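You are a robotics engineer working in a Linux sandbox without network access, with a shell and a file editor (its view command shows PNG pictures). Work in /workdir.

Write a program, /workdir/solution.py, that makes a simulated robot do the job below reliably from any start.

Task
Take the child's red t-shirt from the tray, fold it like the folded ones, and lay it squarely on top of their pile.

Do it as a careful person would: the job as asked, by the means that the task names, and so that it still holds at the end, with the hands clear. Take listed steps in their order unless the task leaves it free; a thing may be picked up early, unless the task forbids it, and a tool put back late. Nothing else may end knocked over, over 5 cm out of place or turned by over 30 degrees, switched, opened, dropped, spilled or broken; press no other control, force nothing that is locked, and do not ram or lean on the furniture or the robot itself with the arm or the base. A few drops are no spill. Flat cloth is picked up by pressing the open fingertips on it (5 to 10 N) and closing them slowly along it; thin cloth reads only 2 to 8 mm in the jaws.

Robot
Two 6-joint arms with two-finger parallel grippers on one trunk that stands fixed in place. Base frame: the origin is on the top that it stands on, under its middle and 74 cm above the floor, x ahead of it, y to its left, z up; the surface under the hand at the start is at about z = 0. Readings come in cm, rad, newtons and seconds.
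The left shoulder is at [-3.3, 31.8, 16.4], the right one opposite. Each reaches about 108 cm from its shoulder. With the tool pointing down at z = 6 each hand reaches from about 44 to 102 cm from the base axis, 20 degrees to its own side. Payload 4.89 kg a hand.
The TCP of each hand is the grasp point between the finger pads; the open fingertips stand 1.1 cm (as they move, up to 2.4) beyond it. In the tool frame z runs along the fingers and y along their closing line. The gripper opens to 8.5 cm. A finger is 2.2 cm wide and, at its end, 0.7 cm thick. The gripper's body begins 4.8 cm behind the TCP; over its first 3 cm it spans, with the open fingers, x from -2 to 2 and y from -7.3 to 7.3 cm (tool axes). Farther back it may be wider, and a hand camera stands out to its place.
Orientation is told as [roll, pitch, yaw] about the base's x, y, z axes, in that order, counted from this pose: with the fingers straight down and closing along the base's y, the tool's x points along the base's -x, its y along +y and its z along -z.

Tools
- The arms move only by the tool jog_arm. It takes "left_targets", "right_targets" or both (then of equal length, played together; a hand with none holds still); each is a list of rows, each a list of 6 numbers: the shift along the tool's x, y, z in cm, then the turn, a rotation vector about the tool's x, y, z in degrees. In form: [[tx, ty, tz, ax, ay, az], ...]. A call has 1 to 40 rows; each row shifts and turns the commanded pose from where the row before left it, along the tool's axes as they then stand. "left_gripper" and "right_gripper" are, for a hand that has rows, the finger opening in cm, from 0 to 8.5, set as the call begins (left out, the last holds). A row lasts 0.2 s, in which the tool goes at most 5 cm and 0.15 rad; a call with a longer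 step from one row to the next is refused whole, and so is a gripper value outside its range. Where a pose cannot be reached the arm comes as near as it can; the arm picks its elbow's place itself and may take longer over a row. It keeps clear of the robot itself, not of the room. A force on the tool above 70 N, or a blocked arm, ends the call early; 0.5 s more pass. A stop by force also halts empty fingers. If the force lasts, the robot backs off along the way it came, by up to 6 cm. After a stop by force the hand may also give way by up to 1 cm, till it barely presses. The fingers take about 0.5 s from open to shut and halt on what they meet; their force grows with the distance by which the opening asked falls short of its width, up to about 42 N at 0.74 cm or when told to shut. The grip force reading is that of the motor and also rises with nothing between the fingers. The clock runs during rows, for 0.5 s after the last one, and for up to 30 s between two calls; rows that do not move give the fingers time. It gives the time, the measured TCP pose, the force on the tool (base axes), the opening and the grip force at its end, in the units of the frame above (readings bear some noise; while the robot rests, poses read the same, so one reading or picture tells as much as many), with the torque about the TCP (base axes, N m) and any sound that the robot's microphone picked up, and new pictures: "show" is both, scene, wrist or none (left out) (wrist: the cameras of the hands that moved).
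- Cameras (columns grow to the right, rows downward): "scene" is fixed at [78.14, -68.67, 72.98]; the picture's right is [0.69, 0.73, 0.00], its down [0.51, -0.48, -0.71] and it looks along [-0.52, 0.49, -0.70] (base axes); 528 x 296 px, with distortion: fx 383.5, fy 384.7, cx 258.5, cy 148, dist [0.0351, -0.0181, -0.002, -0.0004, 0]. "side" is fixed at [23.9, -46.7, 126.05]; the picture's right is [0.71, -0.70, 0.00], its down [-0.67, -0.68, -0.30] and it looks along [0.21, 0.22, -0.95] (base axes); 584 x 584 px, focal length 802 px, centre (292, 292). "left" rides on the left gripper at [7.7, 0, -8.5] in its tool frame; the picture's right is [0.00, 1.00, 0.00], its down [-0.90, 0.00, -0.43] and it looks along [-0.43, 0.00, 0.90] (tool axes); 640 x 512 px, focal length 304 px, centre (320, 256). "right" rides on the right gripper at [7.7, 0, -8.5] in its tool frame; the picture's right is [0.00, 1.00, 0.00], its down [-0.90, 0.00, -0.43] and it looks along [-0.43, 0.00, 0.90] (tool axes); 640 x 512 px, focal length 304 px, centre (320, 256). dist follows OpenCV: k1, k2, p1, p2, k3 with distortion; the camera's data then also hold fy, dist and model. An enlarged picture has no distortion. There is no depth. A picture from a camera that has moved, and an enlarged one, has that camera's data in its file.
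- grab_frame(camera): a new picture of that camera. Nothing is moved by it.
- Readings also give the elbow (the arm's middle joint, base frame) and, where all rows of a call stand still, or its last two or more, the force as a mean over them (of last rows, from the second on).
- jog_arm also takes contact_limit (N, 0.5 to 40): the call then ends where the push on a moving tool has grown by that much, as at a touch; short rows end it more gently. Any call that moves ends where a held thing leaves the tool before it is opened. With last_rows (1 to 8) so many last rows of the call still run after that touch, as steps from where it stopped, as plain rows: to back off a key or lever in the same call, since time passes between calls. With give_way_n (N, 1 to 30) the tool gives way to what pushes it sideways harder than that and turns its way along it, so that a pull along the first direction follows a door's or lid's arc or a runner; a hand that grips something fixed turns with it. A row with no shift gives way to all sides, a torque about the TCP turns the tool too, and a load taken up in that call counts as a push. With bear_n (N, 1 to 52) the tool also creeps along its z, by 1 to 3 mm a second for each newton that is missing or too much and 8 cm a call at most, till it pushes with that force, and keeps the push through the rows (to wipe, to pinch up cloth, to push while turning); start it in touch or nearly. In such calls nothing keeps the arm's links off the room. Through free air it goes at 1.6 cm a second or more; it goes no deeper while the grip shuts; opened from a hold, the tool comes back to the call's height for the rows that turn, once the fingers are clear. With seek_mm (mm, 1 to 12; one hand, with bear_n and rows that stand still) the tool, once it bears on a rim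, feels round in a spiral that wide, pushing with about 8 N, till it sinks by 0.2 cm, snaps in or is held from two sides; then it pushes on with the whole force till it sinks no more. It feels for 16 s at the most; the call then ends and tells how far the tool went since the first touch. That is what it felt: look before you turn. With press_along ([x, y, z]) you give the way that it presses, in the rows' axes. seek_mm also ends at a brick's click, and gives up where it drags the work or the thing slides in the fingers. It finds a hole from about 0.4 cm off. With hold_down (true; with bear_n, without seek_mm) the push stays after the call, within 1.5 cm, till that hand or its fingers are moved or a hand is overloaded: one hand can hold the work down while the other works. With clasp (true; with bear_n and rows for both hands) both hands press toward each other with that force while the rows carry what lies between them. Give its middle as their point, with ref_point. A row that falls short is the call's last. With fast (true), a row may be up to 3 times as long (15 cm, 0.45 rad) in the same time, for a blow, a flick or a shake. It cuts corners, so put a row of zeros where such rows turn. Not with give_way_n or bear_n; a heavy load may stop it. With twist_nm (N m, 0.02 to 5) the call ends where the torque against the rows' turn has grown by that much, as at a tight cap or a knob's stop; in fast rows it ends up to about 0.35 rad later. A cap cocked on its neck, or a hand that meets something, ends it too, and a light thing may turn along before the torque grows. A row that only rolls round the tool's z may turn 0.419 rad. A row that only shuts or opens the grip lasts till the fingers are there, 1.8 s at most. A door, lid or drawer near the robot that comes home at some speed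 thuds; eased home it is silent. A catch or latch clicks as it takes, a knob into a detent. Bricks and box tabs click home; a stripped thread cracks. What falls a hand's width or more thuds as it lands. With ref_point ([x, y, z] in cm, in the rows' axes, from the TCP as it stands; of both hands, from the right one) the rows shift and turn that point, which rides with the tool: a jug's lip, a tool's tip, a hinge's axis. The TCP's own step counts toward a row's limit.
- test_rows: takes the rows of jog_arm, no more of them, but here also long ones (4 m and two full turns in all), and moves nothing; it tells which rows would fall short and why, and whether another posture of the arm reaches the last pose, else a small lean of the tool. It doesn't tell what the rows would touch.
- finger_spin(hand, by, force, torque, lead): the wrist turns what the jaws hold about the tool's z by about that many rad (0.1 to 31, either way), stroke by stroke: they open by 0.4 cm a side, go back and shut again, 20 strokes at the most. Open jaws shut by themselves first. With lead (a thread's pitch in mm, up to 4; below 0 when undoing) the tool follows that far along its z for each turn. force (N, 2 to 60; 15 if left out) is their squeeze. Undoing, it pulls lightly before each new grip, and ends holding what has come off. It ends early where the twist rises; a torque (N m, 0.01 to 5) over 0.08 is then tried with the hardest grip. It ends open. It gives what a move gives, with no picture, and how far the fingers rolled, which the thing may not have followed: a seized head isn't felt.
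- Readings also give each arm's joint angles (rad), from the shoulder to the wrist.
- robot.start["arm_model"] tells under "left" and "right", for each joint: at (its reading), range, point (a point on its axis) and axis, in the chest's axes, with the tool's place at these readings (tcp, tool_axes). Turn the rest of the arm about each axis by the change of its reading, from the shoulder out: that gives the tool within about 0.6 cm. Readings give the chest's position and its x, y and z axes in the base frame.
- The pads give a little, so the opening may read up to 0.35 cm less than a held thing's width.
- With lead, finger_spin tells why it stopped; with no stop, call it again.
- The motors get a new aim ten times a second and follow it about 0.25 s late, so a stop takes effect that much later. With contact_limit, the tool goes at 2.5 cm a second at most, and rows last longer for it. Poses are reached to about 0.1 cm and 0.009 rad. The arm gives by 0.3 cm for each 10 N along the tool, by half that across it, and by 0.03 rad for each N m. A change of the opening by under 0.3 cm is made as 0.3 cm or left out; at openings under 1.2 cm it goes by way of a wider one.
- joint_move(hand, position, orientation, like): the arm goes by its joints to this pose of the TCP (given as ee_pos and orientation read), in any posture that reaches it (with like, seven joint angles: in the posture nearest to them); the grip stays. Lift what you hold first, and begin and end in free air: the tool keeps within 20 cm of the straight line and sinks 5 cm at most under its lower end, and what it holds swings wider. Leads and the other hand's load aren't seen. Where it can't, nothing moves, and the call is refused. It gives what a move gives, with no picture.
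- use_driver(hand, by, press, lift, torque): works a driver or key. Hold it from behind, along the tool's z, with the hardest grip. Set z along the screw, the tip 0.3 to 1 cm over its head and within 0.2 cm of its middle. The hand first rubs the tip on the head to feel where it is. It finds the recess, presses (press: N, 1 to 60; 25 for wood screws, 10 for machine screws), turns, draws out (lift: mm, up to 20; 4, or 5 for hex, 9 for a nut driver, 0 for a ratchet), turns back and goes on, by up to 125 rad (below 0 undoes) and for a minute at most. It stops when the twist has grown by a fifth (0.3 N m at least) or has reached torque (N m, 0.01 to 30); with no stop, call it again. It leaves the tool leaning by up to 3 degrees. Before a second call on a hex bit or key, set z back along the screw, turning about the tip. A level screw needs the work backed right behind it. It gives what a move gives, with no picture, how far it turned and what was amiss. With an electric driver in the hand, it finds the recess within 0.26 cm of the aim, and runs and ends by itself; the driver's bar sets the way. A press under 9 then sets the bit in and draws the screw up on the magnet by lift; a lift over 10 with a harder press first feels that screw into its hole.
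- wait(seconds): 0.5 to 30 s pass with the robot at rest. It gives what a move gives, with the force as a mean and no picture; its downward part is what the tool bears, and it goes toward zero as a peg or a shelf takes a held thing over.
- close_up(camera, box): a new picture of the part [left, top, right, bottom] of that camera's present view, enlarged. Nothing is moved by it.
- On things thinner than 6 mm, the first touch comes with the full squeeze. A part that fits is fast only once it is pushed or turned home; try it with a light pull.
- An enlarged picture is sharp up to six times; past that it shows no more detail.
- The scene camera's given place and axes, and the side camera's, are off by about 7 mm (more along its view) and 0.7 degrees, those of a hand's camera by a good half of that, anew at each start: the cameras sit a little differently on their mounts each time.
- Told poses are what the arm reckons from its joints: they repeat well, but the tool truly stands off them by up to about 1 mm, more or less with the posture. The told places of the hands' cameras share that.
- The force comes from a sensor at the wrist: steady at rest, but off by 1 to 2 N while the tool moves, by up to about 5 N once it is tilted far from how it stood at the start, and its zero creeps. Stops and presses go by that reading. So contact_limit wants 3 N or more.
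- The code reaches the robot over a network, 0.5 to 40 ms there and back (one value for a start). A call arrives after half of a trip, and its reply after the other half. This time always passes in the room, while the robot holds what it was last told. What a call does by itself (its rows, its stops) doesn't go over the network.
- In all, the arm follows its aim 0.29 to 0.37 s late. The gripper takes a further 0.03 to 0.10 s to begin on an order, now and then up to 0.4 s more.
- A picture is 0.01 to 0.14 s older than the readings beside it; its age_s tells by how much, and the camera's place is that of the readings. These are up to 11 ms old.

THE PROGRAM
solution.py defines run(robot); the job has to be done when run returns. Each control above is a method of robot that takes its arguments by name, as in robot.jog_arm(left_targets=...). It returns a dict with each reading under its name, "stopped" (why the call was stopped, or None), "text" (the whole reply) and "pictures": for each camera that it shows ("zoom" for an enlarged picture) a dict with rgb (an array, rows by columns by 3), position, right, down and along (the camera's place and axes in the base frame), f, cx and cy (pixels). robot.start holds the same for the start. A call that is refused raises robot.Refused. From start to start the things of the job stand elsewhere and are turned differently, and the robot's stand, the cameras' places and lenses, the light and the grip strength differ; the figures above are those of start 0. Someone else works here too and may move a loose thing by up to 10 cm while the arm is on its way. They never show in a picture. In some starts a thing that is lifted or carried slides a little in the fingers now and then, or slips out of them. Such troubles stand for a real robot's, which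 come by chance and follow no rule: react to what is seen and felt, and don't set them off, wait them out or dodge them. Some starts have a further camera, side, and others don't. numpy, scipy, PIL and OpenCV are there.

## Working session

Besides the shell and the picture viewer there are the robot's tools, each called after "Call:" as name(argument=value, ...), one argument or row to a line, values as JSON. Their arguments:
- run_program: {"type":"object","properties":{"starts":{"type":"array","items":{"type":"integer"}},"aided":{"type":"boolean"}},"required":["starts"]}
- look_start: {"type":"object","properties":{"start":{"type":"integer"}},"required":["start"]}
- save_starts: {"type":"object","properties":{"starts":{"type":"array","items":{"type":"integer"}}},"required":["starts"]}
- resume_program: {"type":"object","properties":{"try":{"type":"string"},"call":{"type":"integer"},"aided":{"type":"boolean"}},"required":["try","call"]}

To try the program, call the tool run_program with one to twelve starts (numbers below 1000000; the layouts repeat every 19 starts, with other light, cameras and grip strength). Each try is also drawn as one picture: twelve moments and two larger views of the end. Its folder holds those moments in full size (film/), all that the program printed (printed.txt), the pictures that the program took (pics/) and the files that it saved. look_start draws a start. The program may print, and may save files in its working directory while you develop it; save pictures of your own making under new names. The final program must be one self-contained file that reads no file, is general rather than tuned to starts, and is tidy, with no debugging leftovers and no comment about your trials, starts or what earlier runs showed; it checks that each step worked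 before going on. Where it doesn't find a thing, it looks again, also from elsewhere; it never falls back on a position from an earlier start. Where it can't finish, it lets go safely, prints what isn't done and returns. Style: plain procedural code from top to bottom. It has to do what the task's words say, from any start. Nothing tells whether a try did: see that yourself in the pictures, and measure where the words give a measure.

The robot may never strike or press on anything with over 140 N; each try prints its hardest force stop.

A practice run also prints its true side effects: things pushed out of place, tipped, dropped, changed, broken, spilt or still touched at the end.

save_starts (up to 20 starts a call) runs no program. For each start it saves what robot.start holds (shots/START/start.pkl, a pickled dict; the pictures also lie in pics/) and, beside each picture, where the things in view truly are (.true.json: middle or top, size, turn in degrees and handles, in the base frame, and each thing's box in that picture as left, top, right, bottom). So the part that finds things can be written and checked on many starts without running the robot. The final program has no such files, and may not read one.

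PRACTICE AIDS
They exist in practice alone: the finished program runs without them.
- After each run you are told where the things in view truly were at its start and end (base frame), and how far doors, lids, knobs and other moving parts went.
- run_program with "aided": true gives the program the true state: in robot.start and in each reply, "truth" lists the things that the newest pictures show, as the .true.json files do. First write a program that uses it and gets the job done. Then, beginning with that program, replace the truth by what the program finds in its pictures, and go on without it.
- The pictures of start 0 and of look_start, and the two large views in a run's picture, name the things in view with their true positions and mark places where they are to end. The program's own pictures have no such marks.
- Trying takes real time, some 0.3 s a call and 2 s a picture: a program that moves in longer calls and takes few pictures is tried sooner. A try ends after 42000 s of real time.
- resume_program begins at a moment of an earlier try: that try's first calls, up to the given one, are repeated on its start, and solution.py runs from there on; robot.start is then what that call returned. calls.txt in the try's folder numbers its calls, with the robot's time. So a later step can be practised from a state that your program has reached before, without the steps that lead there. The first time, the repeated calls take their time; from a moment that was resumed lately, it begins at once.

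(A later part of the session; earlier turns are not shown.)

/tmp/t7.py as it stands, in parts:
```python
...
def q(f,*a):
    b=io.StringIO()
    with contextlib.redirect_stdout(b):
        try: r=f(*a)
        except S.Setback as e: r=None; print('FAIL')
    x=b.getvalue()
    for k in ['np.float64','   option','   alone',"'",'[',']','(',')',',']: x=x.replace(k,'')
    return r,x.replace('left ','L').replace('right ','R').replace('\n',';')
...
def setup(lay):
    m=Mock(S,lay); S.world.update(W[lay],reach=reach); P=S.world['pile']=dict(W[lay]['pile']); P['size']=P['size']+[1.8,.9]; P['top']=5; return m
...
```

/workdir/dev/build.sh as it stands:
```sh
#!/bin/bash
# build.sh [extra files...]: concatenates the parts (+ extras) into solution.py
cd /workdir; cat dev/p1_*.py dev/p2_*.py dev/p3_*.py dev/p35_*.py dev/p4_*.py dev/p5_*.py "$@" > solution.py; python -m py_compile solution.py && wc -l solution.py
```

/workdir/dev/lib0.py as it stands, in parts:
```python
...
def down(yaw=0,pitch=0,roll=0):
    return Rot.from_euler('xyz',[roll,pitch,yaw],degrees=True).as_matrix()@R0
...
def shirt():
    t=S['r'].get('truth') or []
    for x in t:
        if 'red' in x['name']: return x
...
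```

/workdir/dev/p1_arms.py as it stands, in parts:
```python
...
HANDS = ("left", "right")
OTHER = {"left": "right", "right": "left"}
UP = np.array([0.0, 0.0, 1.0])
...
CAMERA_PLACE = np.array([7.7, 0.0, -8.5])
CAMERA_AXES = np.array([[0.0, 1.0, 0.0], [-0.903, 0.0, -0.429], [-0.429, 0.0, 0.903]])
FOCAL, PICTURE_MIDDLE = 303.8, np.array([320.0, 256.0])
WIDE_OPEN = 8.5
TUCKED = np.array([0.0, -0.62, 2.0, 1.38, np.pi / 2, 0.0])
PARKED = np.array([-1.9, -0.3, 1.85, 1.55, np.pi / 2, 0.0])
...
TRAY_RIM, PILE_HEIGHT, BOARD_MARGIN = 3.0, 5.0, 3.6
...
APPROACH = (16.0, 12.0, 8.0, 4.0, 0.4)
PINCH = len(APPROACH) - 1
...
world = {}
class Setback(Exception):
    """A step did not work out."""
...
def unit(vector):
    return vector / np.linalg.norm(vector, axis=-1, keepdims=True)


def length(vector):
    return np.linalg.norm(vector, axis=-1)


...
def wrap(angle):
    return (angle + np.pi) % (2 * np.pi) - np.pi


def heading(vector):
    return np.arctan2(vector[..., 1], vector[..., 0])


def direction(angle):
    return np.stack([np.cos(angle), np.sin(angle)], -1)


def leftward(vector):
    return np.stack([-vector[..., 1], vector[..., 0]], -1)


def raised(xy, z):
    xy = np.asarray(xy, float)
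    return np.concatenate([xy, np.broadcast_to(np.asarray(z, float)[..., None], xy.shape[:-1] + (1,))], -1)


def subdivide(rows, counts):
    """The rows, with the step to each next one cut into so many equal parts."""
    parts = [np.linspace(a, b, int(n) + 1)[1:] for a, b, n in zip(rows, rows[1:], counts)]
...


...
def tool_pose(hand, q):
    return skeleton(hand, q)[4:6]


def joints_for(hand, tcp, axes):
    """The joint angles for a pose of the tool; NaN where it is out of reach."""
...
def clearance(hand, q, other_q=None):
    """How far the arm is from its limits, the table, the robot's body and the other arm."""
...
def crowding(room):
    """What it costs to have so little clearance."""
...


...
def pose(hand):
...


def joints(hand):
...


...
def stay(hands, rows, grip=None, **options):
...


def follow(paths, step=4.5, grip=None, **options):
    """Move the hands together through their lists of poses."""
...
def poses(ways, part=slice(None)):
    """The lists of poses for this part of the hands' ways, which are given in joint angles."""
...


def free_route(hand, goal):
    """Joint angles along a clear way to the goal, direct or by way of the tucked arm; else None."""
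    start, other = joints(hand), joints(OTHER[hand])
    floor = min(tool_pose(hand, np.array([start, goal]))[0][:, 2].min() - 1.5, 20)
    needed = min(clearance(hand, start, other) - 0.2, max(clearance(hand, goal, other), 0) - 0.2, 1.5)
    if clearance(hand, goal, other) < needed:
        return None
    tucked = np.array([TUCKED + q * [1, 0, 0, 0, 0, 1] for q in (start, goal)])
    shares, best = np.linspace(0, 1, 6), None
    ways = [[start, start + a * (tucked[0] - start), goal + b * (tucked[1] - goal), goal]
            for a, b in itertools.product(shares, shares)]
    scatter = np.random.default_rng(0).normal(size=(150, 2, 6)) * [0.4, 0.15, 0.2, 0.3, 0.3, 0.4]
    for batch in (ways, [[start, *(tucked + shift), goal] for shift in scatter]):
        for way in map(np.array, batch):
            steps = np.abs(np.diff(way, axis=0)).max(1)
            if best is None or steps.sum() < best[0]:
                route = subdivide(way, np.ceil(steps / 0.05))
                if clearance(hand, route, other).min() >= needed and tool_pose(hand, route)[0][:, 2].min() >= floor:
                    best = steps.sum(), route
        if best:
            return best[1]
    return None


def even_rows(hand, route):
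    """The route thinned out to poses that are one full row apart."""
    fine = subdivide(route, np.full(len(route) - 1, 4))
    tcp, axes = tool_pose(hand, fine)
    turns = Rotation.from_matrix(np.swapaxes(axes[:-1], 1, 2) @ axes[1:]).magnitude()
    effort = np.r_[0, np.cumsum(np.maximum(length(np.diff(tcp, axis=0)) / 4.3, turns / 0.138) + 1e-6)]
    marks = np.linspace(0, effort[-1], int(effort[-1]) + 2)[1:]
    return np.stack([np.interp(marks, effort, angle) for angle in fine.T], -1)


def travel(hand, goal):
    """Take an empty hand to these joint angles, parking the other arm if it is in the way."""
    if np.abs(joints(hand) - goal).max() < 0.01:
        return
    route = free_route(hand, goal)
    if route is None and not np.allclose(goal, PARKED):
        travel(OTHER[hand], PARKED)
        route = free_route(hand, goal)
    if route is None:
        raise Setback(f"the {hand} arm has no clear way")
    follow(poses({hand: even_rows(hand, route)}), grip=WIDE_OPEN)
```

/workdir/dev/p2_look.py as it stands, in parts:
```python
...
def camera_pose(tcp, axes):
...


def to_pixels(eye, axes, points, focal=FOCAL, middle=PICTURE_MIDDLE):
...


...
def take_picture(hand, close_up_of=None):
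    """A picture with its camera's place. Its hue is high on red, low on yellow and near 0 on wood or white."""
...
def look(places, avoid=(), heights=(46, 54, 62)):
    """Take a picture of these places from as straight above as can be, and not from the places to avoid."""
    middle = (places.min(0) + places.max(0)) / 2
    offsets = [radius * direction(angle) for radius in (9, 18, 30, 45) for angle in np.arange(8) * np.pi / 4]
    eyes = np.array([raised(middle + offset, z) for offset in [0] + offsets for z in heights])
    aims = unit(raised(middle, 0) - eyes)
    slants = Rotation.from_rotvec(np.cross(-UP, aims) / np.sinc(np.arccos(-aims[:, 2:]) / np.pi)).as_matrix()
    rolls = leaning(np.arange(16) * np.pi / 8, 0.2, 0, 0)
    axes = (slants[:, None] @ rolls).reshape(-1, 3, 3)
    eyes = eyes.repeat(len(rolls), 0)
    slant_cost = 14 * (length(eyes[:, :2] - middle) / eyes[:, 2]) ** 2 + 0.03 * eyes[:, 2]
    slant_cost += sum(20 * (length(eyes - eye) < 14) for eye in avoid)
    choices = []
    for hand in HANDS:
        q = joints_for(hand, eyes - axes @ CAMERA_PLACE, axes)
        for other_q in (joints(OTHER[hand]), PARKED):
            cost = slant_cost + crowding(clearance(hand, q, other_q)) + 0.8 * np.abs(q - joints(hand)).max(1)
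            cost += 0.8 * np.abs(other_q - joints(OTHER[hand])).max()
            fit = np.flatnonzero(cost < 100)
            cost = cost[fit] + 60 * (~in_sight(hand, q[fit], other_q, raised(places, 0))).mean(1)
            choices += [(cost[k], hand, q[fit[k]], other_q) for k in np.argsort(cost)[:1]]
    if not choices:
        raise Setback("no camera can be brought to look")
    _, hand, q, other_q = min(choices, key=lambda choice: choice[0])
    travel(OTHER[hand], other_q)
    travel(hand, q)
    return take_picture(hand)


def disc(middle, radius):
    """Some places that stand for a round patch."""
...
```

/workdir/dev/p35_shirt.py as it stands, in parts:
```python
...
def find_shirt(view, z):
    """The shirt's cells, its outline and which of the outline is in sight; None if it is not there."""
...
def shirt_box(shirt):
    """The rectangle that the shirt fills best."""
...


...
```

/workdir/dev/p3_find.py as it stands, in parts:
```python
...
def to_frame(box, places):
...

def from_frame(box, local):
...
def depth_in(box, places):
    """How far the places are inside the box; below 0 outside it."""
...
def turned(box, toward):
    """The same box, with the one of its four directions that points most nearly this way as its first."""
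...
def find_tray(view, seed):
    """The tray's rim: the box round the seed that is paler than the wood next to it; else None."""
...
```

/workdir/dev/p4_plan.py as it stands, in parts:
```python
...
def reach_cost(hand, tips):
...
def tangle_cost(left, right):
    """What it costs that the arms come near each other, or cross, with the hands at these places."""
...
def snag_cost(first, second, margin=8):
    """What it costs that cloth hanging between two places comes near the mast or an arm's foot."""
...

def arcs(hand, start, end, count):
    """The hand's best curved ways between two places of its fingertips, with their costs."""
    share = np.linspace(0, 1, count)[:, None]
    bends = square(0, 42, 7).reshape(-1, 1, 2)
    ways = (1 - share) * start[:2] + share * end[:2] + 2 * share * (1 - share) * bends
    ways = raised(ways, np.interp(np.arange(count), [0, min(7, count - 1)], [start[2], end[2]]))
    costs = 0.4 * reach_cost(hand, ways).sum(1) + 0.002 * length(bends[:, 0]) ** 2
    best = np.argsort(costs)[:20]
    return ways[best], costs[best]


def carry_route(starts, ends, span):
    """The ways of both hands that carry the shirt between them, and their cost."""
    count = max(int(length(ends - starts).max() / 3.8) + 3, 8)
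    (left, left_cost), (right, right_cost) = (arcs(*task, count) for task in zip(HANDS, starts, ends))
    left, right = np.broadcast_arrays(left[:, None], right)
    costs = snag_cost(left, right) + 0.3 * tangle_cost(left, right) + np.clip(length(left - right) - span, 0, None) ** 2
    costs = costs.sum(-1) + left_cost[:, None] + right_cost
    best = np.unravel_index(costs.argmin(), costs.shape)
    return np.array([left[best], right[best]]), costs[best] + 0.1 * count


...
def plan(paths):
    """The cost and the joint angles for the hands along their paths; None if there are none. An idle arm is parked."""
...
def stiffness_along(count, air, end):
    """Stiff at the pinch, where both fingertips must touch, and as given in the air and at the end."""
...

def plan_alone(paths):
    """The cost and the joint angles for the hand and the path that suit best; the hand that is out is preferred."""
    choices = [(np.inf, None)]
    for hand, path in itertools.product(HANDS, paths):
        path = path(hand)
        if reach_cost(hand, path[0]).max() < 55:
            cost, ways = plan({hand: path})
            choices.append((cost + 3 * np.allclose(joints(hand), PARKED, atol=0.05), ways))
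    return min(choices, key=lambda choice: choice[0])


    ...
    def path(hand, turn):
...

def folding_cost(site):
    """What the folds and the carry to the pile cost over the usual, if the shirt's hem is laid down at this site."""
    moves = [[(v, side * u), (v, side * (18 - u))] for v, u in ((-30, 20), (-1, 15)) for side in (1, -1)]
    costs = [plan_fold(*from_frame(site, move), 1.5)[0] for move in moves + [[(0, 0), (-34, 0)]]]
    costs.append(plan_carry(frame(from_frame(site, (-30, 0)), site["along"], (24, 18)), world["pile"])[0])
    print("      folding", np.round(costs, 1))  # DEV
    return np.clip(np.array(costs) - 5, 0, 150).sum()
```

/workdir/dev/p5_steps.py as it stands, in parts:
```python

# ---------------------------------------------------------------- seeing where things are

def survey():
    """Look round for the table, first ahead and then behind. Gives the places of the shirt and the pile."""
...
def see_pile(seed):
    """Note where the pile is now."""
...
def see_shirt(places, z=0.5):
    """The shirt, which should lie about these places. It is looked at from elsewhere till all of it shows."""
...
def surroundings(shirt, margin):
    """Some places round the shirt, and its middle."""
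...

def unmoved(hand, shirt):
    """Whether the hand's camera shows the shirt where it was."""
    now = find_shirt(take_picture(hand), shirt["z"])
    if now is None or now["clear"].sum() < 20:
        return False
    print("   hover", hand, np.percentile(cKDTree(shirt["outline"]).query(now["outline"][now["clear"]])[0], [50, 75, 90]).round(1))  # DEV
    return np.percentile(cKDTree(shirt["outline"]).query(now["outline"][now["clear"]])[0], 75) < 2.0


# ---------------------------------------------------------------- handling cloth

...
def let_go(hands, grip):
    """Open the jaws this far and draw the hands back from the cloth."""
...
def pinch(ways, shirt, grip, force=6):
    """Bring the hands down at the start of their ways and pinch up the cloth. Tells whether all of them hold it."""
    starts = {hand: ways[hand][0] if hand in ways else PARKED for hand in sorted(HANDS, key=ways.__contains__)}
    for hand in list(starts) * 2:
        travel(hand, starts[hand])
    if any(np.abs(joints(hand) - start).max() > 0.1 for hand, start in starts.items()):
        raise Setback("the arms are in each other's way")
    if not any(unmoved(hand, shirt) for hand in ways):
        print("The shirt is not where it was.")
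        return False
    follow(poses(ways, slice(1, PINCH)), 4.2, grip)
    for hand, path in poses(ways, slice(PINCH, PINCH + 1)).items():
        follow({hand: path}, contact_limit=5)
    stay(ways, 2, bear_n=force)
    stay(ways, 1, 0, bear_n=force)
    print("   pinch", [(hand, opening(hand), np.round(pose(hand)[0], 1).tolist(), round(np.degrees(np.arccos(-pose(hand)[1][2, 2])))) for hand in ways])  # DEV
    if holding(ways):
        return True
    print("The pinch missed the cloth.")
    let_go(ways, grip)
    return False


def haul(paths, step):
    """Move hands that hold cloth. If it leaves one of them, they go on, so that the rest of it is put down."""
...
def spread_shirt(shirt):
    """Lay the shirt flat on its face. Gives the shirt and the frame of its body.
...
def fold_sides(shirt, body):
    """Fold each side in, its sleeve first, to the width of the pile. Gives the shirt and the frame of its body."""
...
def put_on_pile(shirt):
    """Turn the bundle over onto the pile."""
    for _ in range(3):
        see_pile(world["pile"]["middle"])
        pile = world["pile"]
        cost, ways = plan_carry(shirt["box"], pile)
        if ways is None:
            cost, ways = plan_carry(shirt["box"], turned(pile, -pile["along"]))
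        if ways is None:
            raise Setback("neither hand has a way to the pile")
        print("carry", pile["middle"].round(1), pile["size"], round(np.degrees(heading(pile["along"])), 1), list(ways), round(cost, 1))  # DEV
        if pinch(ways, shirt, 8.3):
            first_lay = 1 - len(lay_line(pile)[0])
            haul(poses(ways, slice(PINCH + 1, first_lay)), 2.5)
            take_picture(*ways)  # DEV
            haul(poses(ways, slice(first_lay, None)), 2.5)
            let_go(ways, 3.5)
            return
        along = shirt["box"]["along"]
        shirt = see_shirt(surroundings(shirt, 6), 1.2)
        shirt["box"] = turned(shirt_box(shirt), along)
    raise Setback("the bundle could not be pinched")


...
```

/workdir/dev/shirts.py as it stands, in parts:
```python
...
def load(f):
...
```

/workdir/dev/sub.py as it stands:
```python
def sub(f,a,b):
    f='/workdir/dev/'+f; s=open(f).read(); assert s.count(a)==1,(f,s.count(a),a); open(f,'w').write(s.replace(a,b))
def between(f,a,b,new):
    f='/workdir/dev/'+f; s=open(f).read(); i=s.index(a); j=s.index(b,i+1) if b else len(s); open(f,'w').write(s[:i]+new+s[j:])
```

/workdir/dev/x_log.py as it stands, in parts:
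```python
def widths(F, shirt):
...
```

```bash
cd /workdir/dev; cat > /tmp/e1.py <<'EOF'
from sub import *
between('p1_arms.py','def free_route','def even_rows','''def free_route(hand, start, goal, other):
    """Joint angles along a clear way past the other arm, direct or by way of the tucked arm; else None."""
    if np.abs(goal - start).max() < 0.01:
        return np.array([start])
    floor = min(tool_pose(hand, np.array([start, goal]))[0][:, 2].min() - 1.5, 20)
    needed = min(clearance(hand, start, other) - 0.2, max(clearance(hand, goal, other), 0) - 0.2, 1.5)
    if clearance(hand, goal, other) < needed:
        return None
    tucked = np.array([TUCKED + q * [1, 0, 0, 0, 0, 1] for q in (start, goal)])
    shares, best = np.linspace(0, 1, 6), None
    ways = [[start, start + a * (tucked[0] - start), goal + b * (tucked[1] - goal), goal]
            for a, b in itertools.product(shares, shares)]
    random = np.random.default_rng(0)
    detours = [[start, *(tucked + random.uniform(0, 0.9, (2, 1)) ** 2 * ([start, goal] - tucked) + shift), goal]
               for shift in random.normal(size=(200, 2, 6)) * [0.4, 0.15, 0.2, 0.3, 0.3, 0.4]]
    for batch in (ways, detours):
        for way in map(np.array, batch):
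            steps = np.abs(np.diff(way, axis=0)).max(1)
            if best is None or steps.sum() < best[0]:
                route = subdivide(way, np.ceil(steps / 0.05))
                if clearance(hand, route, other).min() >= needed and tool_pose(hand, route)[0][:, 2].min() >= floor:
                    best = steps.sum(), route
        if best:
            return best[1]
    return None


''')
between('p1_arms.py','def travel',None,'''def travel(goals):
    """Take both empty hands to their joint angles, one by one. One arm may first have to wait aside."""
    now = {hand: joints(hand) for hand in HANDS}
    asides = [goals] + [dict.fromkeys(HANDS, TUCKED + [pan, 0, 0, 0, 0, 0]) for pan in (-1.9, -1.0, -2.6, 0.0)]
    for aside, (first, second) in itertools.product(asides, itertools.permutations(HANDS)):
        legs = [(first, now[first], aside[first], now[second]), (second, now[second], goals[second], aside[first]),
                (first, aside[first], goals[first], goals[second])]
        routes = list(itertools.takewhile(lambda route: route is not None, itertools.starmap(free_route, legs)))
        if len(routes) == len(legs):
            for (hand, *_), route in zip(legs, routes):
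                if len(route) > 1:
                    follow(poses({hand: even_rows(hand, route)}), grip=WIDE_OPEN)
            return
    raise Setback("the arms have no clear way")
''')
sub('p2_look.py','''    travel(OTHER[hand], other_q)
    travel(hand, q)
''','''    travel({hand: q, OTHER[hand]: other_q})
''')
between('p5_steps.py','    starts = {hand: ways[hand][0] if','    if not any(unmoved','''    travel({hand: ways[hand][0] if hand in ways else PARKED for hand in HANDS})
''')
between('p5_steps.py','def unmoved','# ----------------------------------------------------------------'+' handling','''def unmoved(hand, shirt, place):
    """Whether the hand's camera shows the shirt's outline round this place as it was."""
    now = find_shirt(take_picture(hand), shirt["z"])
    near = now and now["outline"][now["clear"] & (length(now["outline"] - place) < 12)]
    if near is None or len(near) < 20:
        return False
    print("   hover", hand, len(near), np.percentile(cKDTree(shirt["outline"]).query(near)[0], [25, 50, 75]).round(1))  # DEV
    return np.median(cKDTree(shirt["outline"]).query(near)[0]) < 1.3


''')
sub('p5_steps.py','if not any(unmoved(hand, shirt) for hand in ways):','if not any(unmoved(hand, shirt, tool_pose(hand, way[PINCH])[0][:2]) for hand, way in ways.items()):')
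EOF
PYTHONPATH=. python /tmp/e1.py; cd ..; dev/build.sh dev/x_log.py; cd /tmp; cat > t9.py <<'EOF'
from t7 import *
np.set_printoptions(precision=2,suppress=True,linewidth=150)
m=setup(15); v,w=pickle.load(open('/tmp/w.pkl','rb'))
t=time.time(); S.travel({v['hand']:v['q'],S.OTHER[v['hand']]:v['other_q']}); print(time.time()-t,len(m.log))
t=time.time(); S.travel({h:w[h][0] for h in S.HANDS}); print(time.time()-t,len(m.log),m.worst)
t=time.time(); S.travel({h:S.PARKED for h in S.HANDS}); print(time.time()-t,len(m.log),m.worst)
# hover test on the recorded heap pictures
from shirts import load
for r in ['420','418','427','423','424']:
    r='/workdir/runs/018_start'+r; st=pickle.load(open(r+'/state.pkl','rb')); S.world['table']=st['table']
    fs=[f for f in sorted(glob.glob(r+'/pics/*.png'),key=lambda f:int(f.split('/')[-1].split('_')[0])) if '/000_' not in f]; n=0
    for f,mm in zip(fs,st['views']):
        v=dict(load(f),**{k:mm[k] for k in('hand','q','other_q')})
        if v['eye'][2]>40: last=v
        elif n<2 and S.depth_in(st['tray'],v['eye'][:2])>-12:
            n+=1; sh=S.find_shirt(last,1.); S.take_picture=lambda h:v; tcp,ax=S.tool_pose(v['hand'],v['q'])
            for d in [(0,0),(3,0),(0,3),(-3,0),(0,-3),(6,3)]:
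                a,x=q(S.unmoved,v['hand'],dict(sh,outline=sh['outline']+d),(tcp+2.4*ax[:,2])[:2]); print(x[9:-1] if d==(0,0) else x.split()[-2],end=' | ')
            print()
EOF
OMP_NUM_THREADS=1 python t9.py
```

```text
1265 solution.py
0.052947282791137695 35
0.05514717102050781 73 2.777641540442873
0.07251238822937012 128 2.777641540442873
L114 0.1 0.3 0.5 | 3. | 1.8 | 1. | 1.8 | 5. | 
R117 0.3 0.5 0.7 | 2. | 3. | 1.4 | 1.3 | 2.3 | 
L108 0.2 0.4 0.5 | 2. | 1.6 | 2.1 | 1.8 | 3.3 | 
R122 0.8 1.  1.1 | 1.3 | 2.6 | 2.4 | 1.5 | 4.1 | 
L116 0.3 0.5 0.8 | 2.1 | 1. | 1.9 | 2.5 | 4. | 
R107 0.5 1.1 1.4 | 1.9 | 1. | 1.8 | 2.1 | 2.4 | 
L120 0.1 0.3 0.5 | 1.9 | 1.4 | 1. | 3. | 4.7 | 
R111 0.4 0.8 1.1 | 3. | 1.1 | 2. | 2.3 | 4. | 
L119 0.2 0.2 0.4 | 1.8 | 1.6 | 1.1 | 2. | 4.8 | 
```

```bash
cd /workdir/dev; cat > /tmp/e1.py <<'EOF'
from sub import *
sub('p4_plan.py','''def arcs(hand, start, end, count):
    """The hand's best curved ways between two places of its fingertips, with their costs."""''','''def arcs(hands, start, end, count):
    """The best curved ways for these hands between two places of the fingertips, with their costs."""''')
sub('p4_plan.py','costs = 0.4 * reach_cost(hand, ways).sum(1) +','costs = sum(0.4 * reach_cost(hand, ways).sum(1) for hand in hands) +')
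sub('p4_plan.py','(arcs(*task, count) for task in zip(HANDS, starts, ends))','(arcs([hand], *way, count) for hand, *way in zip(HANDS, starts, ends))')
between('p4_plan.py','def plan_alone','def folding_cost','''def plan_course(courses, half):
    """The cost and the joint angles for the best of these courses of the fingertips.

    Both hands go this far to the course's sides, or else one keeps to it, by preference one that is out.
    """
    teams = [dict(zip(HANDS, (side, -side))) for side in (half, -half)] if half else [{hand: 0} for hand in HANDS]
    choices = [(np.inf, None)]
    for team, course in itertools.product(teams, courses):
        tips, closings, *rest = course(team)
        across = raised(leftward(direction(closings)), 0)
        paths = {hand: (tips + offset * across, closings, *rest) for hand, offset in team.items()}
        crossed = half and tangle_cost(paths["left"][0], paths["right"][0]).max() > 30
        if not crossed and all(reach_cost(hand, path[0]).max() < 55 for hand, path in paths.items()):
            cost, ways = plan(paths)
            choices.append((cost + 3 * sum(np.allclose(joints(hand), PARKED, atol=0.05) for hand in team), ways))
    return min(choices, key=lambda choice: choice[0])


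def plan_fold(grip, goal, end_height, half=0, lean=0.6):
    """Joint angles to pinch the grip and take it over to the goal in an arch, with the fingers trailing."""
    reach = length(goal - grip)
    angles = np.linspace(0, np.pi, max(8, int(reach / 3)))[1:]
    shares = (1 - np.cos(angles)) / 2
    arch = raised(grip + shares[:, None] * (goal - grip), 0.3 + (end_height - 0.3) * shares + 0.41 * reach * np.sin(angles))
    tips = np.concatenate([raised(np.tile(grip, (PINCH + 1, 1)), APPROACH), arch])
    aheads = np.r_[np.zeros(PINCH + 1), -lean * angles / np.pi]
    course = tips, np.full(len(tips), heading(goal - grip)), aheads, stiffness_along(len(tips), [0.6, 0.2, 1.5], [1, 0.5, 3])
    return plan_course([lambda hands: course], half)


def plan_transfer(source, lift, target, lay, half=0, crosswise=0.0):
    """Joint angles to pinch the bundle, lift it, turn it and lay it down.

    The lift and the lay are rows of (along, height, lean) in the frames of the source and the target.
    """
    lift = np.r_[[(lift[0][0], lift[0][1] + z, 0) for z in APPROACH], lift[1:]]
    leans = [np.asarray(line)[:, 2] for line in (lift, lay)]
    lift, lay = (raised(from_frame(box, np.asarray(line)[:, :2] * (1, 0)), np.asarray(line)[:, 1])
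                 for box, line in ((source, lift), (target, lay)))
    first = heading(source["along"])
    shortest = wrap(heading(target["along"]) - first)

    def course(hands, turn):
        count = int(max(length(lay[0] - lift[-1]) / 3.8, abs(turn) / 0.2)) + 3
        ways, costs = arcs(hands, lift[-1], lay[0], count)
        route = ways[(costs + snag_cost(ways, ways, 14).sum(1)).argmin()]
        tips = np.concatenate([lift, route[1:-1], lay])
        closings = first + crosswise + turn * np.clip((np.arange(len(tips)) - len(lift) + 1) / (count - 1), 0, 1)
        stiffness = stiffness_along(len(tips), [0.4, 0.15, 0.1], [1.5, 0.3, 99])
        stiffness[-len(lay):, 2] = 99
        return tips, closings, np.r_[leans[0], np.zeros(count - 2), leans[1]], stiffness

    turns = shortest, shortest - np.copysign(2 * np.pi, shortest)
    return plan_course([functools.partial(course, turn=turn) for turn in turns], half)


def lay_line(size, floor, gathered, lean, height):
    """The way that lays a bundle down, collar first, when so much of its folded end is gathered in the jaws."""
    end, hang = size / 2 - gathered - 0.5, size - gathered
    corners = np.array([(-hang - 4.5, hang + 8.5, 0), (-hang - 3, hang + 4.5, 0), (-3, 4.5, lean / 2), (0, height, lean)])
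    return subdivide(corners, [1, 5, 1]) + (end, floor, 0)


def peel_line(start, way, top):
    """The way that peels a bundle off the table from a pinch at the start, forward (1) or backward (-1)."""
    heights = np.linspace(0.8, top, int(top / 4) + 2)
    return np.stack([start + way * np.minimum(0.7 * (heights - 0.8), 14), heights, 0 * heights], -1)


def plan_carry(bundle, pile):
    """Joint angles for one hand to pinch the bundle's fold, let it hang, turn it and lay it on the pile."""
    lay = lay_line(pile["size"][0], PILE_HEIGHT, 7.3, -0.35, 2)
    return plan_transfer(turned(bundle, -bundle["along"]), peel_line(3.2 - bundle["size"][0] / 2, 1, lay[0, 1]), pile, lay)


''')
sub('p5_steps.py','first_lay = 1 - len(lay_line(pile)[0])','first_lay = -7')
EOF
PYTHONPATH=. python /tmp/e1.py
cat > x_exp.py <<'EOF'


def observe(hand, target, toward, dist=34):
    """Put the idle hand's camera at the side of the target, looking about in direction toward."""
    best = None
    for d, z, az, roll in itertools.product((dist, dist + 8), (14, 20, 27), (0, .25, -.25), (0, np.pi, .8, -.8, 1.57, -1.57)):
        eye = raised(target[:2] - d * direction(heading(toward) + az), z + target[2] - 8); a = unit(target - eye)
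        r = unit(np.cross(a, UP)); cam = np.array([r, np.cross(a, r), a])
        cam = Rotation.from_rotvec([0, 0, roll]).as_matrix() @ Rotation.from_rotvec([.12, 0, 0]).as_matrix().T @ cam
        axes = (CAMERA_AXES.T @ cam).T; q = joints_for(hand, eye - axes @ CAMERA_PLACE, axes)
        if not np.isfinite(q).all() or tool_pose(hand, q)[0][2] < 12: continue
        c = crowding(clearance(hand, q, joints(OTHER[hand]))) + .15 * z + 3 * abs(az) + abs(np.sin(roll)) + .1 * d
        if c < 50 and (best is None or c < best[0]): best = c, q
    if best:
        route = free_route(hand, joints(hand), best[1], joints(OTHER[hand]))
        if route is not None and len(route) > 1: follow(poses({hand: even_rows(hand, route)}), grip=WIDE_OPEN)


def snap(hand, target, r=130):
    m = to_pixels(*camera_pose(*pose(hand)), np.asarray(target)[None])[0].clip(r, 2 * PICTURE_MIDDLE - r - 1)
    world["robot"].close_up(camera=hand, box=np.r_[m - r, m + r].astype(int).tolist())


def x_relook(shirt, along, z=1.2, places=None, tag=''):
    shirt = see_shirt(surroundings(shirt, 3) if places is None else places, z)
    shirt["box"] = turned(shirt_box(shirt), along)
    print("   box", tag, shirt["box"]["size"], widths(shirt["box"], shirt))
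    return shirt


def x_cross(shirt, kind, d=3.0, width=4, lean=.6):
    strip = shirt["box"]; v, u = to_frame(strip, shirt["outline"]).T
    crease = v.min() + world["pile"]["size"][0] + (2 if kind == "hem" else .5)
    s = 1 if kind == "hem" else -1
    end = (s * v > (s * v).max() - 5); lo, hi = u[end].min(), u[end].max(); mid, half = (lo + hi) / 2, (hi - lo) / 2 - 1.8
    edge = np.mean([s * (s * v)[np.abs(u - mid - k * half) < .6].max() for k in (1, -1)])
    grip = edge - s * (d - width / 2)
    cost, ways = plan_fold(*from_frame(strip, [(grip, mid), (2 * crease - grip, 0)]), 2.4, half, lean)
    print("cross", kind, d, round(half, 1), round(cost, 1))
    if not pinch(ways, shirt, width): raise Setback("missed")
    haul(poses(ways, slice(PINCH + 1, None)), 3)
    for h in HANDS: take_picture(h)
    let_go(HANDS, 4)
    return x_relook(shirt, s * strip["along"], tag=kind)


def x_move(shirt, kind, target, floor, half=0, **o):
    """kind: flip, drag (Q), level (P), levelv"""
    box = shirt["box"]; v = to_frame(box, shirt["outline"])[:, 0]; L = np.ptp(v); fold_end = box["size"][0] / 2
    width, d = o.get("width", 8.3), o.get("d", 7.3); inset = d - width / 2
    if kind == "flip":
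        lay = lay_line(max(L, 22), floor, d, o.get("lean", -.35), 2); src = turned(box, -box["along"]); lift = peel_line(inset - fold_end, 1, lay[0, 1])
    elif kind == "drag":
        lay = lay_line(max(L, 22), floor, d - .8, 0, 1.5); src = box; lift = peel_line(fold_end - inset, -1, lay[0, 1])
    else:
        src = box; m = (v.min() + v.max()) / 2; top = floor + 13
        lift = [(m, z, 0) for z in np.linspace(.8, top, 5)]; lay = [(0, z, 0) for z in np.linspace(top, floor + 2.5, 5)]
    cost, ways = plan_transfer(src, lift, target, lay, half, np.pi / 2 * (kind == "level"))
    print("move", kind, half, o, round(cost, 1), ways and list(ways))
    if not pinch(ways, shirt, width, o.get("force", 6)): raise Setback("missed")
    eye = OTHER[list(ways)[0]] if not half else None; spot = raised(target["middle"], floor + 6)
    if eye:
        side = leftward(target["along"]); observe(eye, spot, side * np.sign(side[1]) * (1 if eye == "right" else -1))
    def shot(dz=0):
        if eye: snap(eye, spot + dz * UP)
    n = len(lay)
    haul(poses(ways, slice(PINCH + 1, 1 - n)), 2.5); shot(6)
    if half:
        for h in HANDS: take_picture(h)
    haul(poses(ways, slice(1 - n, -2)), 2.5); shot()
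    haul(poses(ways, slice(-2, None)), 2.5); shot()
    if kind.startswith("level"):
        stay(ways, 2, bear_n=3); print("   down", [pose(h)[0].round(1) for h in ways]); shot(); stay(ways, 1, 8.5); shot()
    elif kind == "drag":
        follow({h: [(pose(h)[0] + raised(3 * target["along"], 0), pose(h)[1])] for h in ways}, 1.2, grip=8.3); shot()
    else:
        stay(ways, 1, 8.3); shot()
    let_go(ways, 8.5); shot()
    shirt = x_relook(shirt, target["along"], floor + 1.2, disc(target["middle"], 18), kind)
    print("   result", widths(target, shirt))
    return shirt


def x_table_flip(shirt):
    box = shirt["box"]
    return x_move(shirt, "flip", turned(box, -box["along"]), 0, box["size"][1] / 2 - 2, width=6, d=5)


def do_job():
    import os
    start = int(os.getcwd().split("start")[-1].split("_")[0]); recipe = RECIPES[start]
    red, yellow = survey()
    see_pile(yellow)
    shirt = see_shirt(disc(red, 20), 1.0)
    world["tray"] = find_tray(shirt["view"], shirt["cells"].mean(0))
    shirt, body = spread_shirt(shirt)
    shirt, body = fold_sides(shirt, body)
    shirt["box"] = turned(shirt_box(shirt), body["along"])
    recipe(shirt, world["pile"])


H = PILE_HEIGHT
RECIPES = {
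    437: lambda s, p: x_move(x_cross(s, "collar", 2.2, 3.5, .9), "level", p, H, width=8.5, force=9),
    446: lambda s, p: x_move(x_cross(s, "collar", 3, 4, .6), "drag", p, H),
    456: lambda s, p: x_move(x_cross(s, "hem"), "flip", p, H, lean=-.6),
    465: lambda s, p: x_move(x_table_flip(x_cross(s, "hem")), "level", p, H, width=8.5, force=9),
    475: lambda s, p: x_move(x_cross(s, "hem"), "flip", p, H, 7, width=6, d=5),
    484: lambda s, p: x_move(x_table_flip(x_cross(s, "hem")), "drag", p, H),
}
EOF
cd ..; dev/build.sh dev/x_log.py dev/x_exp.py; cd /tmp; cat > t10.py <<'EOF'
from t7 import *
from shirts import load
for r,lay in [('418',0),('427',9)]:
    r='/workdir/runs/018_start'+r; st=pickle.load(open(r+'/state.pkl','rb'))
    fs=[f for f in sorted(glob.glob(r+'/pics/*.png'),key=lambda f:int(f.split('/')[-1].split('_')[0])) if '/000_' not in f]
    V=[dict(load(f),**{k:mm[k] for k in('hand','q','other_q')}) for f,mm in zip(fs,st['views'])]
    m=setup(lay); S.world.update({k:st[k] for k in('table','tray','pile')}); m.close_up=lambda **k:None
    strip,bundle=S.find_shirt(V[-8],.5),S.find_shirt(V[-6],1.2)
    for s in (strip,bundle): s['box']=S.turned(S.shirt_box(s),np.array([-1.,0])); print(s['box']['size'])
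    S.unmoved=lambda *a:True; S.take_picture=lambda *a:None; S.see_shirt=lambda *a:dict(bundle)
    for k,f in S.RECIPES.items():
        if k%19==lay: t=time.time(); a,x=q(f,strip,S.world['pile']); print(k,[l for l in x.split(';') if l[:4] in('cros','move','MOCK','FAIL')],round(time.time()-t))
EOF
OMP_NUM_THREADS=1 python t10.py
```

```text
1397 solution.py
[42.5 18. ]
[20.  17.5]
437 ['cross collar 2.2 5.7 43.1', 'move level 0 {width: 8.5 force: 9} 0.0 left'] 4
456 ['cross hem 3.0 7.0 1.0', 'move flip 0 {lean: -0.6} 0.0 left', 'MOCK clearance -0.8 array48.  0. 10. array57. 14. 20.', 'MOCK clearance -2.1 array49.  0. 12. array57. 14. 20.', 'MOCK clearance -3.3 array50.  1. 14. array57. 14. 20.', 'MOCK clearance -4.7 array51.  1. 16. array57. 14. 20.', 'MOCK clearance -6.7 array53.  1. 17. array57. 14. 20.', 'MOCK clearance -8.5 array54.  1. 19. array57. 14. 20.', 'MOCK clearance -8.2 array55.  2. 21. array57. 14. 20.', 'MOCK clearance -6.6 array56.  2. 23. array57. 14. 20.', 'MOCK clearance -6.8 array57.  2. 25. array57. 14. 20.', 'MOCK clearance -7.6 array57.  2. 26. array57. 14. 20.', 'MOCK clearance -6.1 array57.  2. 28. array57. 14. 20.', 'MOCK clearance -4.5 array57.  2. 30. array57. 14. 20.', 'MOCK clearance -3.0 array57.  2. 32. array57. 14. 20.', 'MOCK clearance -2.2 array56.  4. 32. array57. 14. 20.', 'MOCK clearance -1.4 array55.  5. 32. array57. 14. 20.', 'MOCK clearance -0.7 array54.  7. 32. array57. 14. 20.'] 5
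475 ['cross hem 3.0 7.0 1.0', 'move flip 7 {width: 6 d: 5} 7.2 Lright'] 3
[42.5 16.5]
[20. 17.]
446 ['cross collar 3 6.0 24.4', 'move drag 0 {} 0.0 left'] 5
465 ['cross hem 3.0 6.5 9.5', 'move flip 6.5 {width: 6 d: 5} 9.0 Lright', 'move level 0 {width: 8.5 force: 9} 0.0 left'] 6
484 ['cross hem 3.0 6.5 9.5', 'move flip 6.5 {width: 6 d: 5} 9.0 Lright', 'move drag 0 {} 0.0 left'] 6
```

```bash
cd /workdir/dev; cat > /tmp/e1.py <<'EOF'
from sub import *
sub('x_exp.py','def observe(hand, target, toward, dist=34):','def observe(hand, target, toward, way, dist=38):')
sub('x_exp.py','crowding(clearance(hand, q, joints(OTHER[hand])))','crowding(clearance(OTHER[hand], way, q).min() - 1) + crowding(clearance(hand, q))')
sub('x_exp.py','''    if eye:
        side = leftward(target["along"]); observe(eye, spot, side * np.sign(side[1]) * (1 if eye == "right" else -1))
''','')
sub('x_exp.py','''2.5); shot(6)
''','''2.5)
    if eye:
        side = leftward(target["along"]); observe(eye, spot, side * np.sign(side[1]) * (1 if eye == "right" else -1), ways[OTHER[eye]][-n:])
    shot(6)
''')
sub('x_exp.py','(hi - lo) / 2 - 1.8','(hi - lo) / 2 - 1.4')
EOF
PYTHONPATH=. python /tmp/e1.py; cd ..; dev/build.sh dev/x_log.py dev/x_exp.py; cd /tmp; OMP_NUM_THREADS=1 python t10.py | cut -c1-300
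```

```text
1398 solution.py
[42.5 18. ]
[20.  17.5]
437 ['cross collar 2.2 6.1 32.4', 'move level 0 {width: 8.5 force: 9} 0.0 left'] 5
456 ['cross hem 3.0 7.4 1.0', 'move flip 0 {lean: -0.6} 0.0 left'] 5
475 ['cross hem 3.0 7.4 1.0', 'move flip 7 {width: 6 d: 5} 7.2 Lright'] 3
[42.5 16.5]
[20. 17.]
446 ['cross collar 3 6.4 17.6', 'move drag 0 {} 0.0 left'] 5
465 ['cross hem 3.0 6.9 1.0', 'move flip 6.5 {width: 6 d: 5} 9.0 Lright', 'move level 0 {width: 8.5 force: 9} 0.0 left'] 6
484 ['cross hem 3.0 6.9 1.0', 'move flip 6.5 {width: 6 d: 5} 9.0 Lright', 'move drag 0 {} 0.0 left'] 6
```

Call:
run_program(
  starts=[437,446,456,465,475,484],
)

```text
start 437: the program ran to its end; ended at 209 s after 100 calls; force stops 0; side effects: none; picture: runs/019_start437/film.png
truly, at the start (base frame, cm): small red t-shirt middle [54.9, -38.4, 3.9], its own corners (two of the hem, then the upper outer ends) [[59.6, -38.5, 0.7], [55.6, -37.2, 0.5], [51.5, -30.5, 0.5], [55.4, -48.7, 0.5]], the middle of its top edge [49.5, -38.9, 1.1], 20% lying open; wash tray middle [54.5, -38.9, 1.6], turned 81.0 degrees
truly, at the end (base frame, cm): small red t-shirt middle [43.9, -1.5, 0.8], its own corners (two of the hem, then the upper outer ends) [[25.6, -7.8, 1.1], [26.7, -3.5, 1.1], [50.7, 1.8, 1.7], [51.4, -4.9, 1.9]], the middle of its top edge [63.8, 0.7, 0.2], 53% lying open; linen board middle [53.2, 36.5, 0.4], turned 81.0 degrees; wash tray middle [54.5, -38.9, 1.6], turned 81.0 degrees
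cross collar 2.2 7.5 14.7
The pinch missed the cloth.
The shirt is not folded on the pile: missed.

start 446: the program ran to its end; ended at 274 s after 122 calls; force stops 0; side effects: none; picture: runs/019_start446/film.png
truly, at the start (base frame, cm): small red t-shirt middle [50.2, -37.6, 3.9], its own corners (two of the hem, then the upper outer ends) [[54.7, -36.5, 0.7], [50.5, -36.3, 0.5], [44.7, -31.0, 0.5], [53.4, -47.5, 0.5]], the middle of its top edge [45.0, -39.7, 1.1], 20% lying open; wash tray middle [49.9, -38.3, 1.6], turned 97.0 degrees
truly, at the end (base frame, cm): small red t-shirt middle [50.9, 35.5, 6.6], its own corners (two of the hem, then the upper outer ends) [[44.0, 34.7, 6.1], [47.5, 35.4, 5.7], [47.9, 37.6, 6.6], [52.3, 28.5, 6.3]], the middle of its top edge [39.7, 34.2, 4.4], 24% lying open; folded t-shirt middle [51.5, 35.0, 3.9], turned 93.0 degrees; folded t-shirt middle [51.4, 35.7, 1.8], turned 91.0 degrees; linen board middle [51.6, 35.5, 0.4], turned 92.0 degrees
cross collar 3 6.5 17.8
move drag 0 {} 0.0 ['left']

start 456: the program ran to its end; ended at 270 s after 123 calls; force stops 0; side effects: none; picture: runs/019_start456/film.png
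truly, at the start (base frame, cm): small red t-shirt middle [54.9, -38.4, 3.9], its own corners (two of the hem, then the upper outer ends) [[59.6, -38.5, 0.7], [55.6, -37.2, 0.5], [51.5, -30.5, 0.5], [55.4, -48.7, 0.5]], the middle of its top edge [49.5, -38.9, 1.1], 20% lying open; wash tray middle [54.5, -38.9, 1.6], turned 81.0 degrees
truly, at the end (base frame, cm): small red t-shirt middle [49.7, 37.3, 6.7], its own corners (two of the hem, then the upper outer ends) [[43.8, 34.3, 6.1], [43.7, 43.8, 5.4], [48.6, 38.1, 6.6], [47.1, 36.7, 6.8]], the middle of its top edge [39.5, 34.6, 1.0], 24% lying open; folded t-shirt middle [53.0, 36.0, 3.9], turned 82.0 degrees; folded t-shirt middle [53.3, 37.5, 1.8], turned 80.0 degrees; linen board middle [53.2, 36.5, 0.4], turned 81.0 degrees
cross hem 3.0 6.9 4.0
move flip 0 {'lean': -0.6} 0.0 ['left']

start 465: the program ran to its end; ended at 314 s after 142 calls; force stops 0; side effects: none; picture: runs/019_start465/film.png
truly, at the start (base frame, cm): small red t-shirt middle [50.1, -37.6, 3.9], its own corners (two of the hem, then the upper outer ends) [[54.7, -36.5, 0.7], [50.5, -36.3, 0.5], [44.7, -31.0, 0.5], [53.4, -47.5, 0.5]], the middle of its top edge [45.0, -39.7, 1.1], 20% lying open; wash tray middle [49.8, -38.3, 1.6], turned 97.0 degrees
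truly, at the end (base frame, cm): small red t-shirt middle [53.3, 34.9, 7.3], its own corners (two of the hem, then the upper outer ends) [[44.1, 32.5, 6.3], [47.5, 38.8, 5.2], [51.2, 38.8, 6.7], [50.8, 32.1, 6.8]], the middle of its top edge [42.4, 33.2, 6.4], 20% lying open; folded t-shirt middle [51.5, 35.0, 3.9], turned 93.0 degrees; folded t-shirt middle [51.4, 35.7, 1.8], turned 91.0 degrees; linen board middle [51.6, 35.5, 0.4], turned 92.0 degrees
cross hem 3.0 7.2 4.0
move flip 7.5 {'width': 6, 'd': 5} 0.0 ['left', 'right']
move level 0 {'width': 8.5, 'force': 9} 0.0 ['left']

start 475: the program ran to its end; ended at 249 s after 124 calls; force stops 0; side effects: none; picture: runs/019_start475/film.png
truly, at the start (base frame, cm): small red t-shirt middle [54.9, -38.4, 3.9], its own corners (two of the hem, then the upper outer ends) [[59.6, -38.5, 0.7], [55.6, -37.2, 0.5], [51.5, -30.5, 0.5], [55.4, -48.7, 0.5]], the middle of its top edge [49.5, -38.9, 1.1], 20% lying open; wash tray middle [54.5, -38.9, 1.6], turned 81.0 degrees
truly, at the end (base frame, cm): small red t-shirt middle [53.9, 35.7, 6.8], its own corners (two of the hem, then the upper outer ends) [[48.2, 32.9, 5.1], [51.0, 42.9, 5.7], [53.4, 36.8, 6.2], [49.8, 34.7, 7.4]], the middle of its top edge [40.7, 34.6, 3.9], 26% lying open; folded t-shirt middle [53.0, 36.0, 3.9], turned 82.0 degrees; folded t-shirt middle [53.3, 37.5, 1.8], turned 80.0 degrees; linen board middle [53.2, 36.5, 0.4], turned 81.0 degrees
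The shirt is not where it was.
cross hem 3.0 6.5 12.8
move flip 7 {'width': 6, 'd': 5} 7.2 ['left', 'right']

start 484: the program ran to its end; ended at 305 s after 140 calls; force stops 0; side effects: none; picture: runs/019_start484/film.png
truly, at the start (base frame, cm): small red t-shirt middle [50.2, -37.6, 3.9], its own corners (two of the hem, then the upper outer ends) [[54.7, -36.5, 0.7], [50.5, -36.3, 0.5], [44.7, -31.0, 0.5], [53.4, -47.5, 0.5]], the middle of its top edge [45.0, -39.7, 1.1], 20% lying open; wash tray middle [49.9, -38.3, 1.6], turned 97.0 degrees
truly, at the end (base frame, cm): small red t-shirt middle [51.6, 35.5, 6.8], its own corners (two of the hem, then the upper outer ends) [[42.8, 32.4, 5.1], [44.9, 38.0, 5.9], [52.9, 41.6, 5.9], [50.4, 32.2, 6.0]], the middle of its top edge [40.2, 35.8, 5.1], 23% lying open; folded t-shirt middle [51.5, 35.0, 3.9], turned 93.0 degrees; folded t-shirt middle [51.4, 35.7, 1.8], turned 91.0 degrees; linen board middle [51.6, 35.5, 0.4], turned 92.0 degrees
cross hem 3.0 7.0 4.0
move flip 6.5 {'width': 6, 'd': 5} 9.0 ['left', 'right']
move drag 0 {} 0.0 ['left']
```

```bash
cd /workdir; for s in 437 446 456 465 475 484; do echo == $s; grep -v "option\|folding\|apart" runs/019_start$s/log.txt | sed 's/np.float64//g' | sed -n '/cross/,$p' | grep -v hover | cut -c1-160; done; grep -B3 "not where" runs/019_start475/log.txt | cut -c1-150; python dev/show.py 6 6 22 019_446:-3.. 019_456:-3.. 019_475:-3.. 019_465:-4.. 019_484:-4.. 019_437:-1..
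```

```text
== 437
184.4  985 cross collar 2.2 7.5 14.7
205.9 1040    pinch [('left', 0.0, [61.7, 9.1, 2.6], 0), ('right', 0.0, [63.8, -5.6, 2.7], 0)]
205.9 1040 The pinch missed the cloth.
209.2 1068 The shirt is not folded on the pile: missed.
== 446
192.8 1074 cross collar 3 6.5 17.8
218.8 1227    pinch [('left', 0.37, [57.5, 5.4, 2.8], 0), ('right', 0.48, [56.3, -7.4, 2.8], 0)]
229.4 1328    box collar [22.5 16. ] -7.6/7.0 -7.8/7.3 -8.2/8.6 -8.4/8.2 -8.3/8.3 -8.5/8.3 -8.8/8.3 v -12.7 11.7
229.4 1332 move drag 0 {} 0.0 ['left']
247.7 1386    pinch [('left', 0.59, [32.1, 1.6, 3.2], 0)]
273.8 1656    box drag [20.5 16.5] -7.8/7.9 -8.2/8.6 -8.4/8.7 -8.2/8.3 -7.6/8.4 -7.2/8.0 -6.9/7.6 v -11.4 11.0
273.8 1656    result -6.3/9.0 -7.0/9.6 -7.5/9.6 -7.5/9.1 -7.5/8.6 -7.2/7.8 -6.6/7.4 v -13.7 9.7
== 456
189.3  959 cross hem 3.0 6.9 4.0
208.2 1026    pinch [('left', 0.28, [19.1, -1.9, 2.7], 0), ('right', 0.36, [22.9, -15.1, 2.8], 0)]
218.9 1115    box hem [22. 18.] -7.8/8.1 -8.8/8.4 -8.9/8.8 -8.9/8.9 -8.9/8.8 -9.0/9.0 -8.7/8.8 v -12.1 10.9
218.9 1119 move flip 0 {'lean': -0.6} 0.0 ['left']
241.6 1242    pinch [('left', 0.64, [41.9, -2.8, 3.2], 0)]
269.7 1505    box flip [19.5 17.5] -7.8/5.7 -7.7/8.1 -7.3/8.9 -8.2/9.8 -8.9/9.7 -9.0/9.0 -9.2/8.3 v -11.0 9.8
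269.7 1505    result -7.5/5.8 -8.0/8.4 -6.9/9.5 -7.8/10.3 -8.0/10.2 -7.9/9.7 -8.4/9.1 v -14.4 6.6
== 465
204.6 1132 cross hem 3.0 7.2 4.0
228.2 1257    pinch [('left', 0.19, [21.0, 13.0, 2.9], 0), ('right', 0.67, [18.4, -1.0, 2.8], 0)]
238.3 1345    box hem [21. 19.] -8.0/9.6 -10.2/9.7 -9.9/9.7 -9.5/9.3 -8.7/8.9 -9.3/8.8 -9.4/8.7 v -11.5 10.8
238.3 1346 move flip 7.5 {'width': 6, 'd': 5} 0.0 ['left', 'right']
252.5 1441    pinch [('left', 0.77, [40.7, 8.8, 3.4], 0), ('right', 1.03, [39.2, -6.2, 3.3], 0)]
269.3 1612    box flip [22. 18.] -8.8/8.4 -9.1/8.9 -9.2/9.1 -8.8/9.3 -8.6/8.7 -9.9/8.9 -9.2/8.8 v -12.2 11.3
269.3 1612    result -9.2/7.4 -10.2/8.0 -10.1/8.1 -9.4/9.0 -8.6/8.3 -9.2/9.7 -9.2/8.9 v -12.5 11.3
269.3 1615 move level 0 {'width': 8.5, 'force': 9} 0.0 ['left']
290.0 1700    pinch [('left', 1.13, [48.0, -0.1, 3.5], 0)]
308.2 1968    down [array([51.4, 34.8, 10. ])]
314.1 2003    box level [21.5 13. ] -5.8/6.5 -6.4/6.4 -6.0/6.8 -6.4/6.9 -8.1/6.8 -8.1/7.7 -4.1/4.7 v -11.8 11.6
314.1 2003    result -6.1/6.2 -6.6/6.0 -6.0/7.0 -6.3/7.0 -7.8/7.2 -8.0/8.0 -3.7/5.1 v -10.7 12.7
== 475
186.8 1087 cross hem 3.0 6.5 12.8
205.7 1152    pinch [('left', 0.16, [18.3, 0.2, 2.8], 0), ('right', 0.29, [20.9, -12.4, 2.8], 0)]
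215.9 1238    box hem [22.  15.5] -6.9/6.6 -7.3/7.5 -7.7/7.4 -8.1/7.5 -8.6/7.7 -8.8/7.8 -8.3/7.9 v -12.3 10.9
215.9 1240 move flip 7 {'width': 6, 'd': 5} 7.2 ['left', 'right']
229.7 1323    pinch [('left', 0.8, [39.6, 4.3, 3.3], 0), ('right', 0.7, [42.7, -9.4, 3.2], 0)]
249.4 1552    box flip [22.5 16. ] -7.8/7.2 -8.1/7.6 -8.2/7.8 -7.8/9.0 -7.8/8.9 -8.9/7.6 -6.7/7.1 v -12.2 12.0
249.4 1552    result -8.0/7.2 -8.0/8.1 -7.6/8.6 -7.0/10.2 -6.3/10.4 -6.3/9.4 -6.5/9.6 v -13.1 10.6
== 484
201.8 1100 cross hem 3.0 7.0 4.0
221.0 1155    pinch [('left', 0.4, [20.7, 11.6, 2.7], 0), ('right', 0.36, [17.6, -1.9, 2.8], 0)]
231.4 1246    box hem [21. 17.] -8.2/8.8 -8.3/8.6 -8.5/8.5 -8.8/8.6 -8.8/8.7 -9.0/8.7 -8.8/8.5 v -10.9 10.5
231.4 1247 move flip 6.5 {'width': 6, 'd': 5} 9.0 ['left', 'right']
244.5 1325    pinch [('left', 0.87, [41.1, 5.8, 3.4], 0), ('right', 0.97, [38.0, -6.7, 3.4], 0)]
267.0 1524    box flip [20. 17.] -7.3/6.7 -8.8/8.5 -8.8/9.0 -9.0/8.7 -8.8/8.8 -9.0/8.5 -6.4/8.3 v -11.4 10.4
267.0 1524    result -8.5/7.3 -9.7/7.9 -9.5/8.4 -9.2/8.6 -9.0/8.7 -8.6/8.8 -7.9/8.6 v -11.6 9.6
267.0 1527 move drag 0 {} 0.0 ['left']
279.6 1599    pinch [('left', 1.01, [53.8, -3.9, 3.4], 0)]
305.0 1930    box drag [18.5 16.5] -7.7/7.1 -8.2/8.1 -8.4/8.4 -8.4/7.9 -8.4/8.2 -8.2/8.4 -8.0/7.8 v -10.1 10.9
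305.0 1930    result -6.2/6.9 -7.2/8.9 -7.8/9.1 -8.5/8.6 -8.8/7.8 -9.1/7.4 3.0/7.0 v -12.5 9.7
104.2  657    neck [29, 20, 14, 15, 27, 36, 42, 60, 111, 86, 47, 34, 37, 38, 33, 29, 25, 21, 24, 29, 30, 29, 30, 30, 28, 23, 28, 34, 35, 34, 31, 35, 4
104.2  657 fold [ 53.4 -19.3] [48.4 -0.3] ['left'] 1.0
112.2  664    hover left 102 [0.7 1.5 1.7]
112.2  664 The shirt is not where it was.
```

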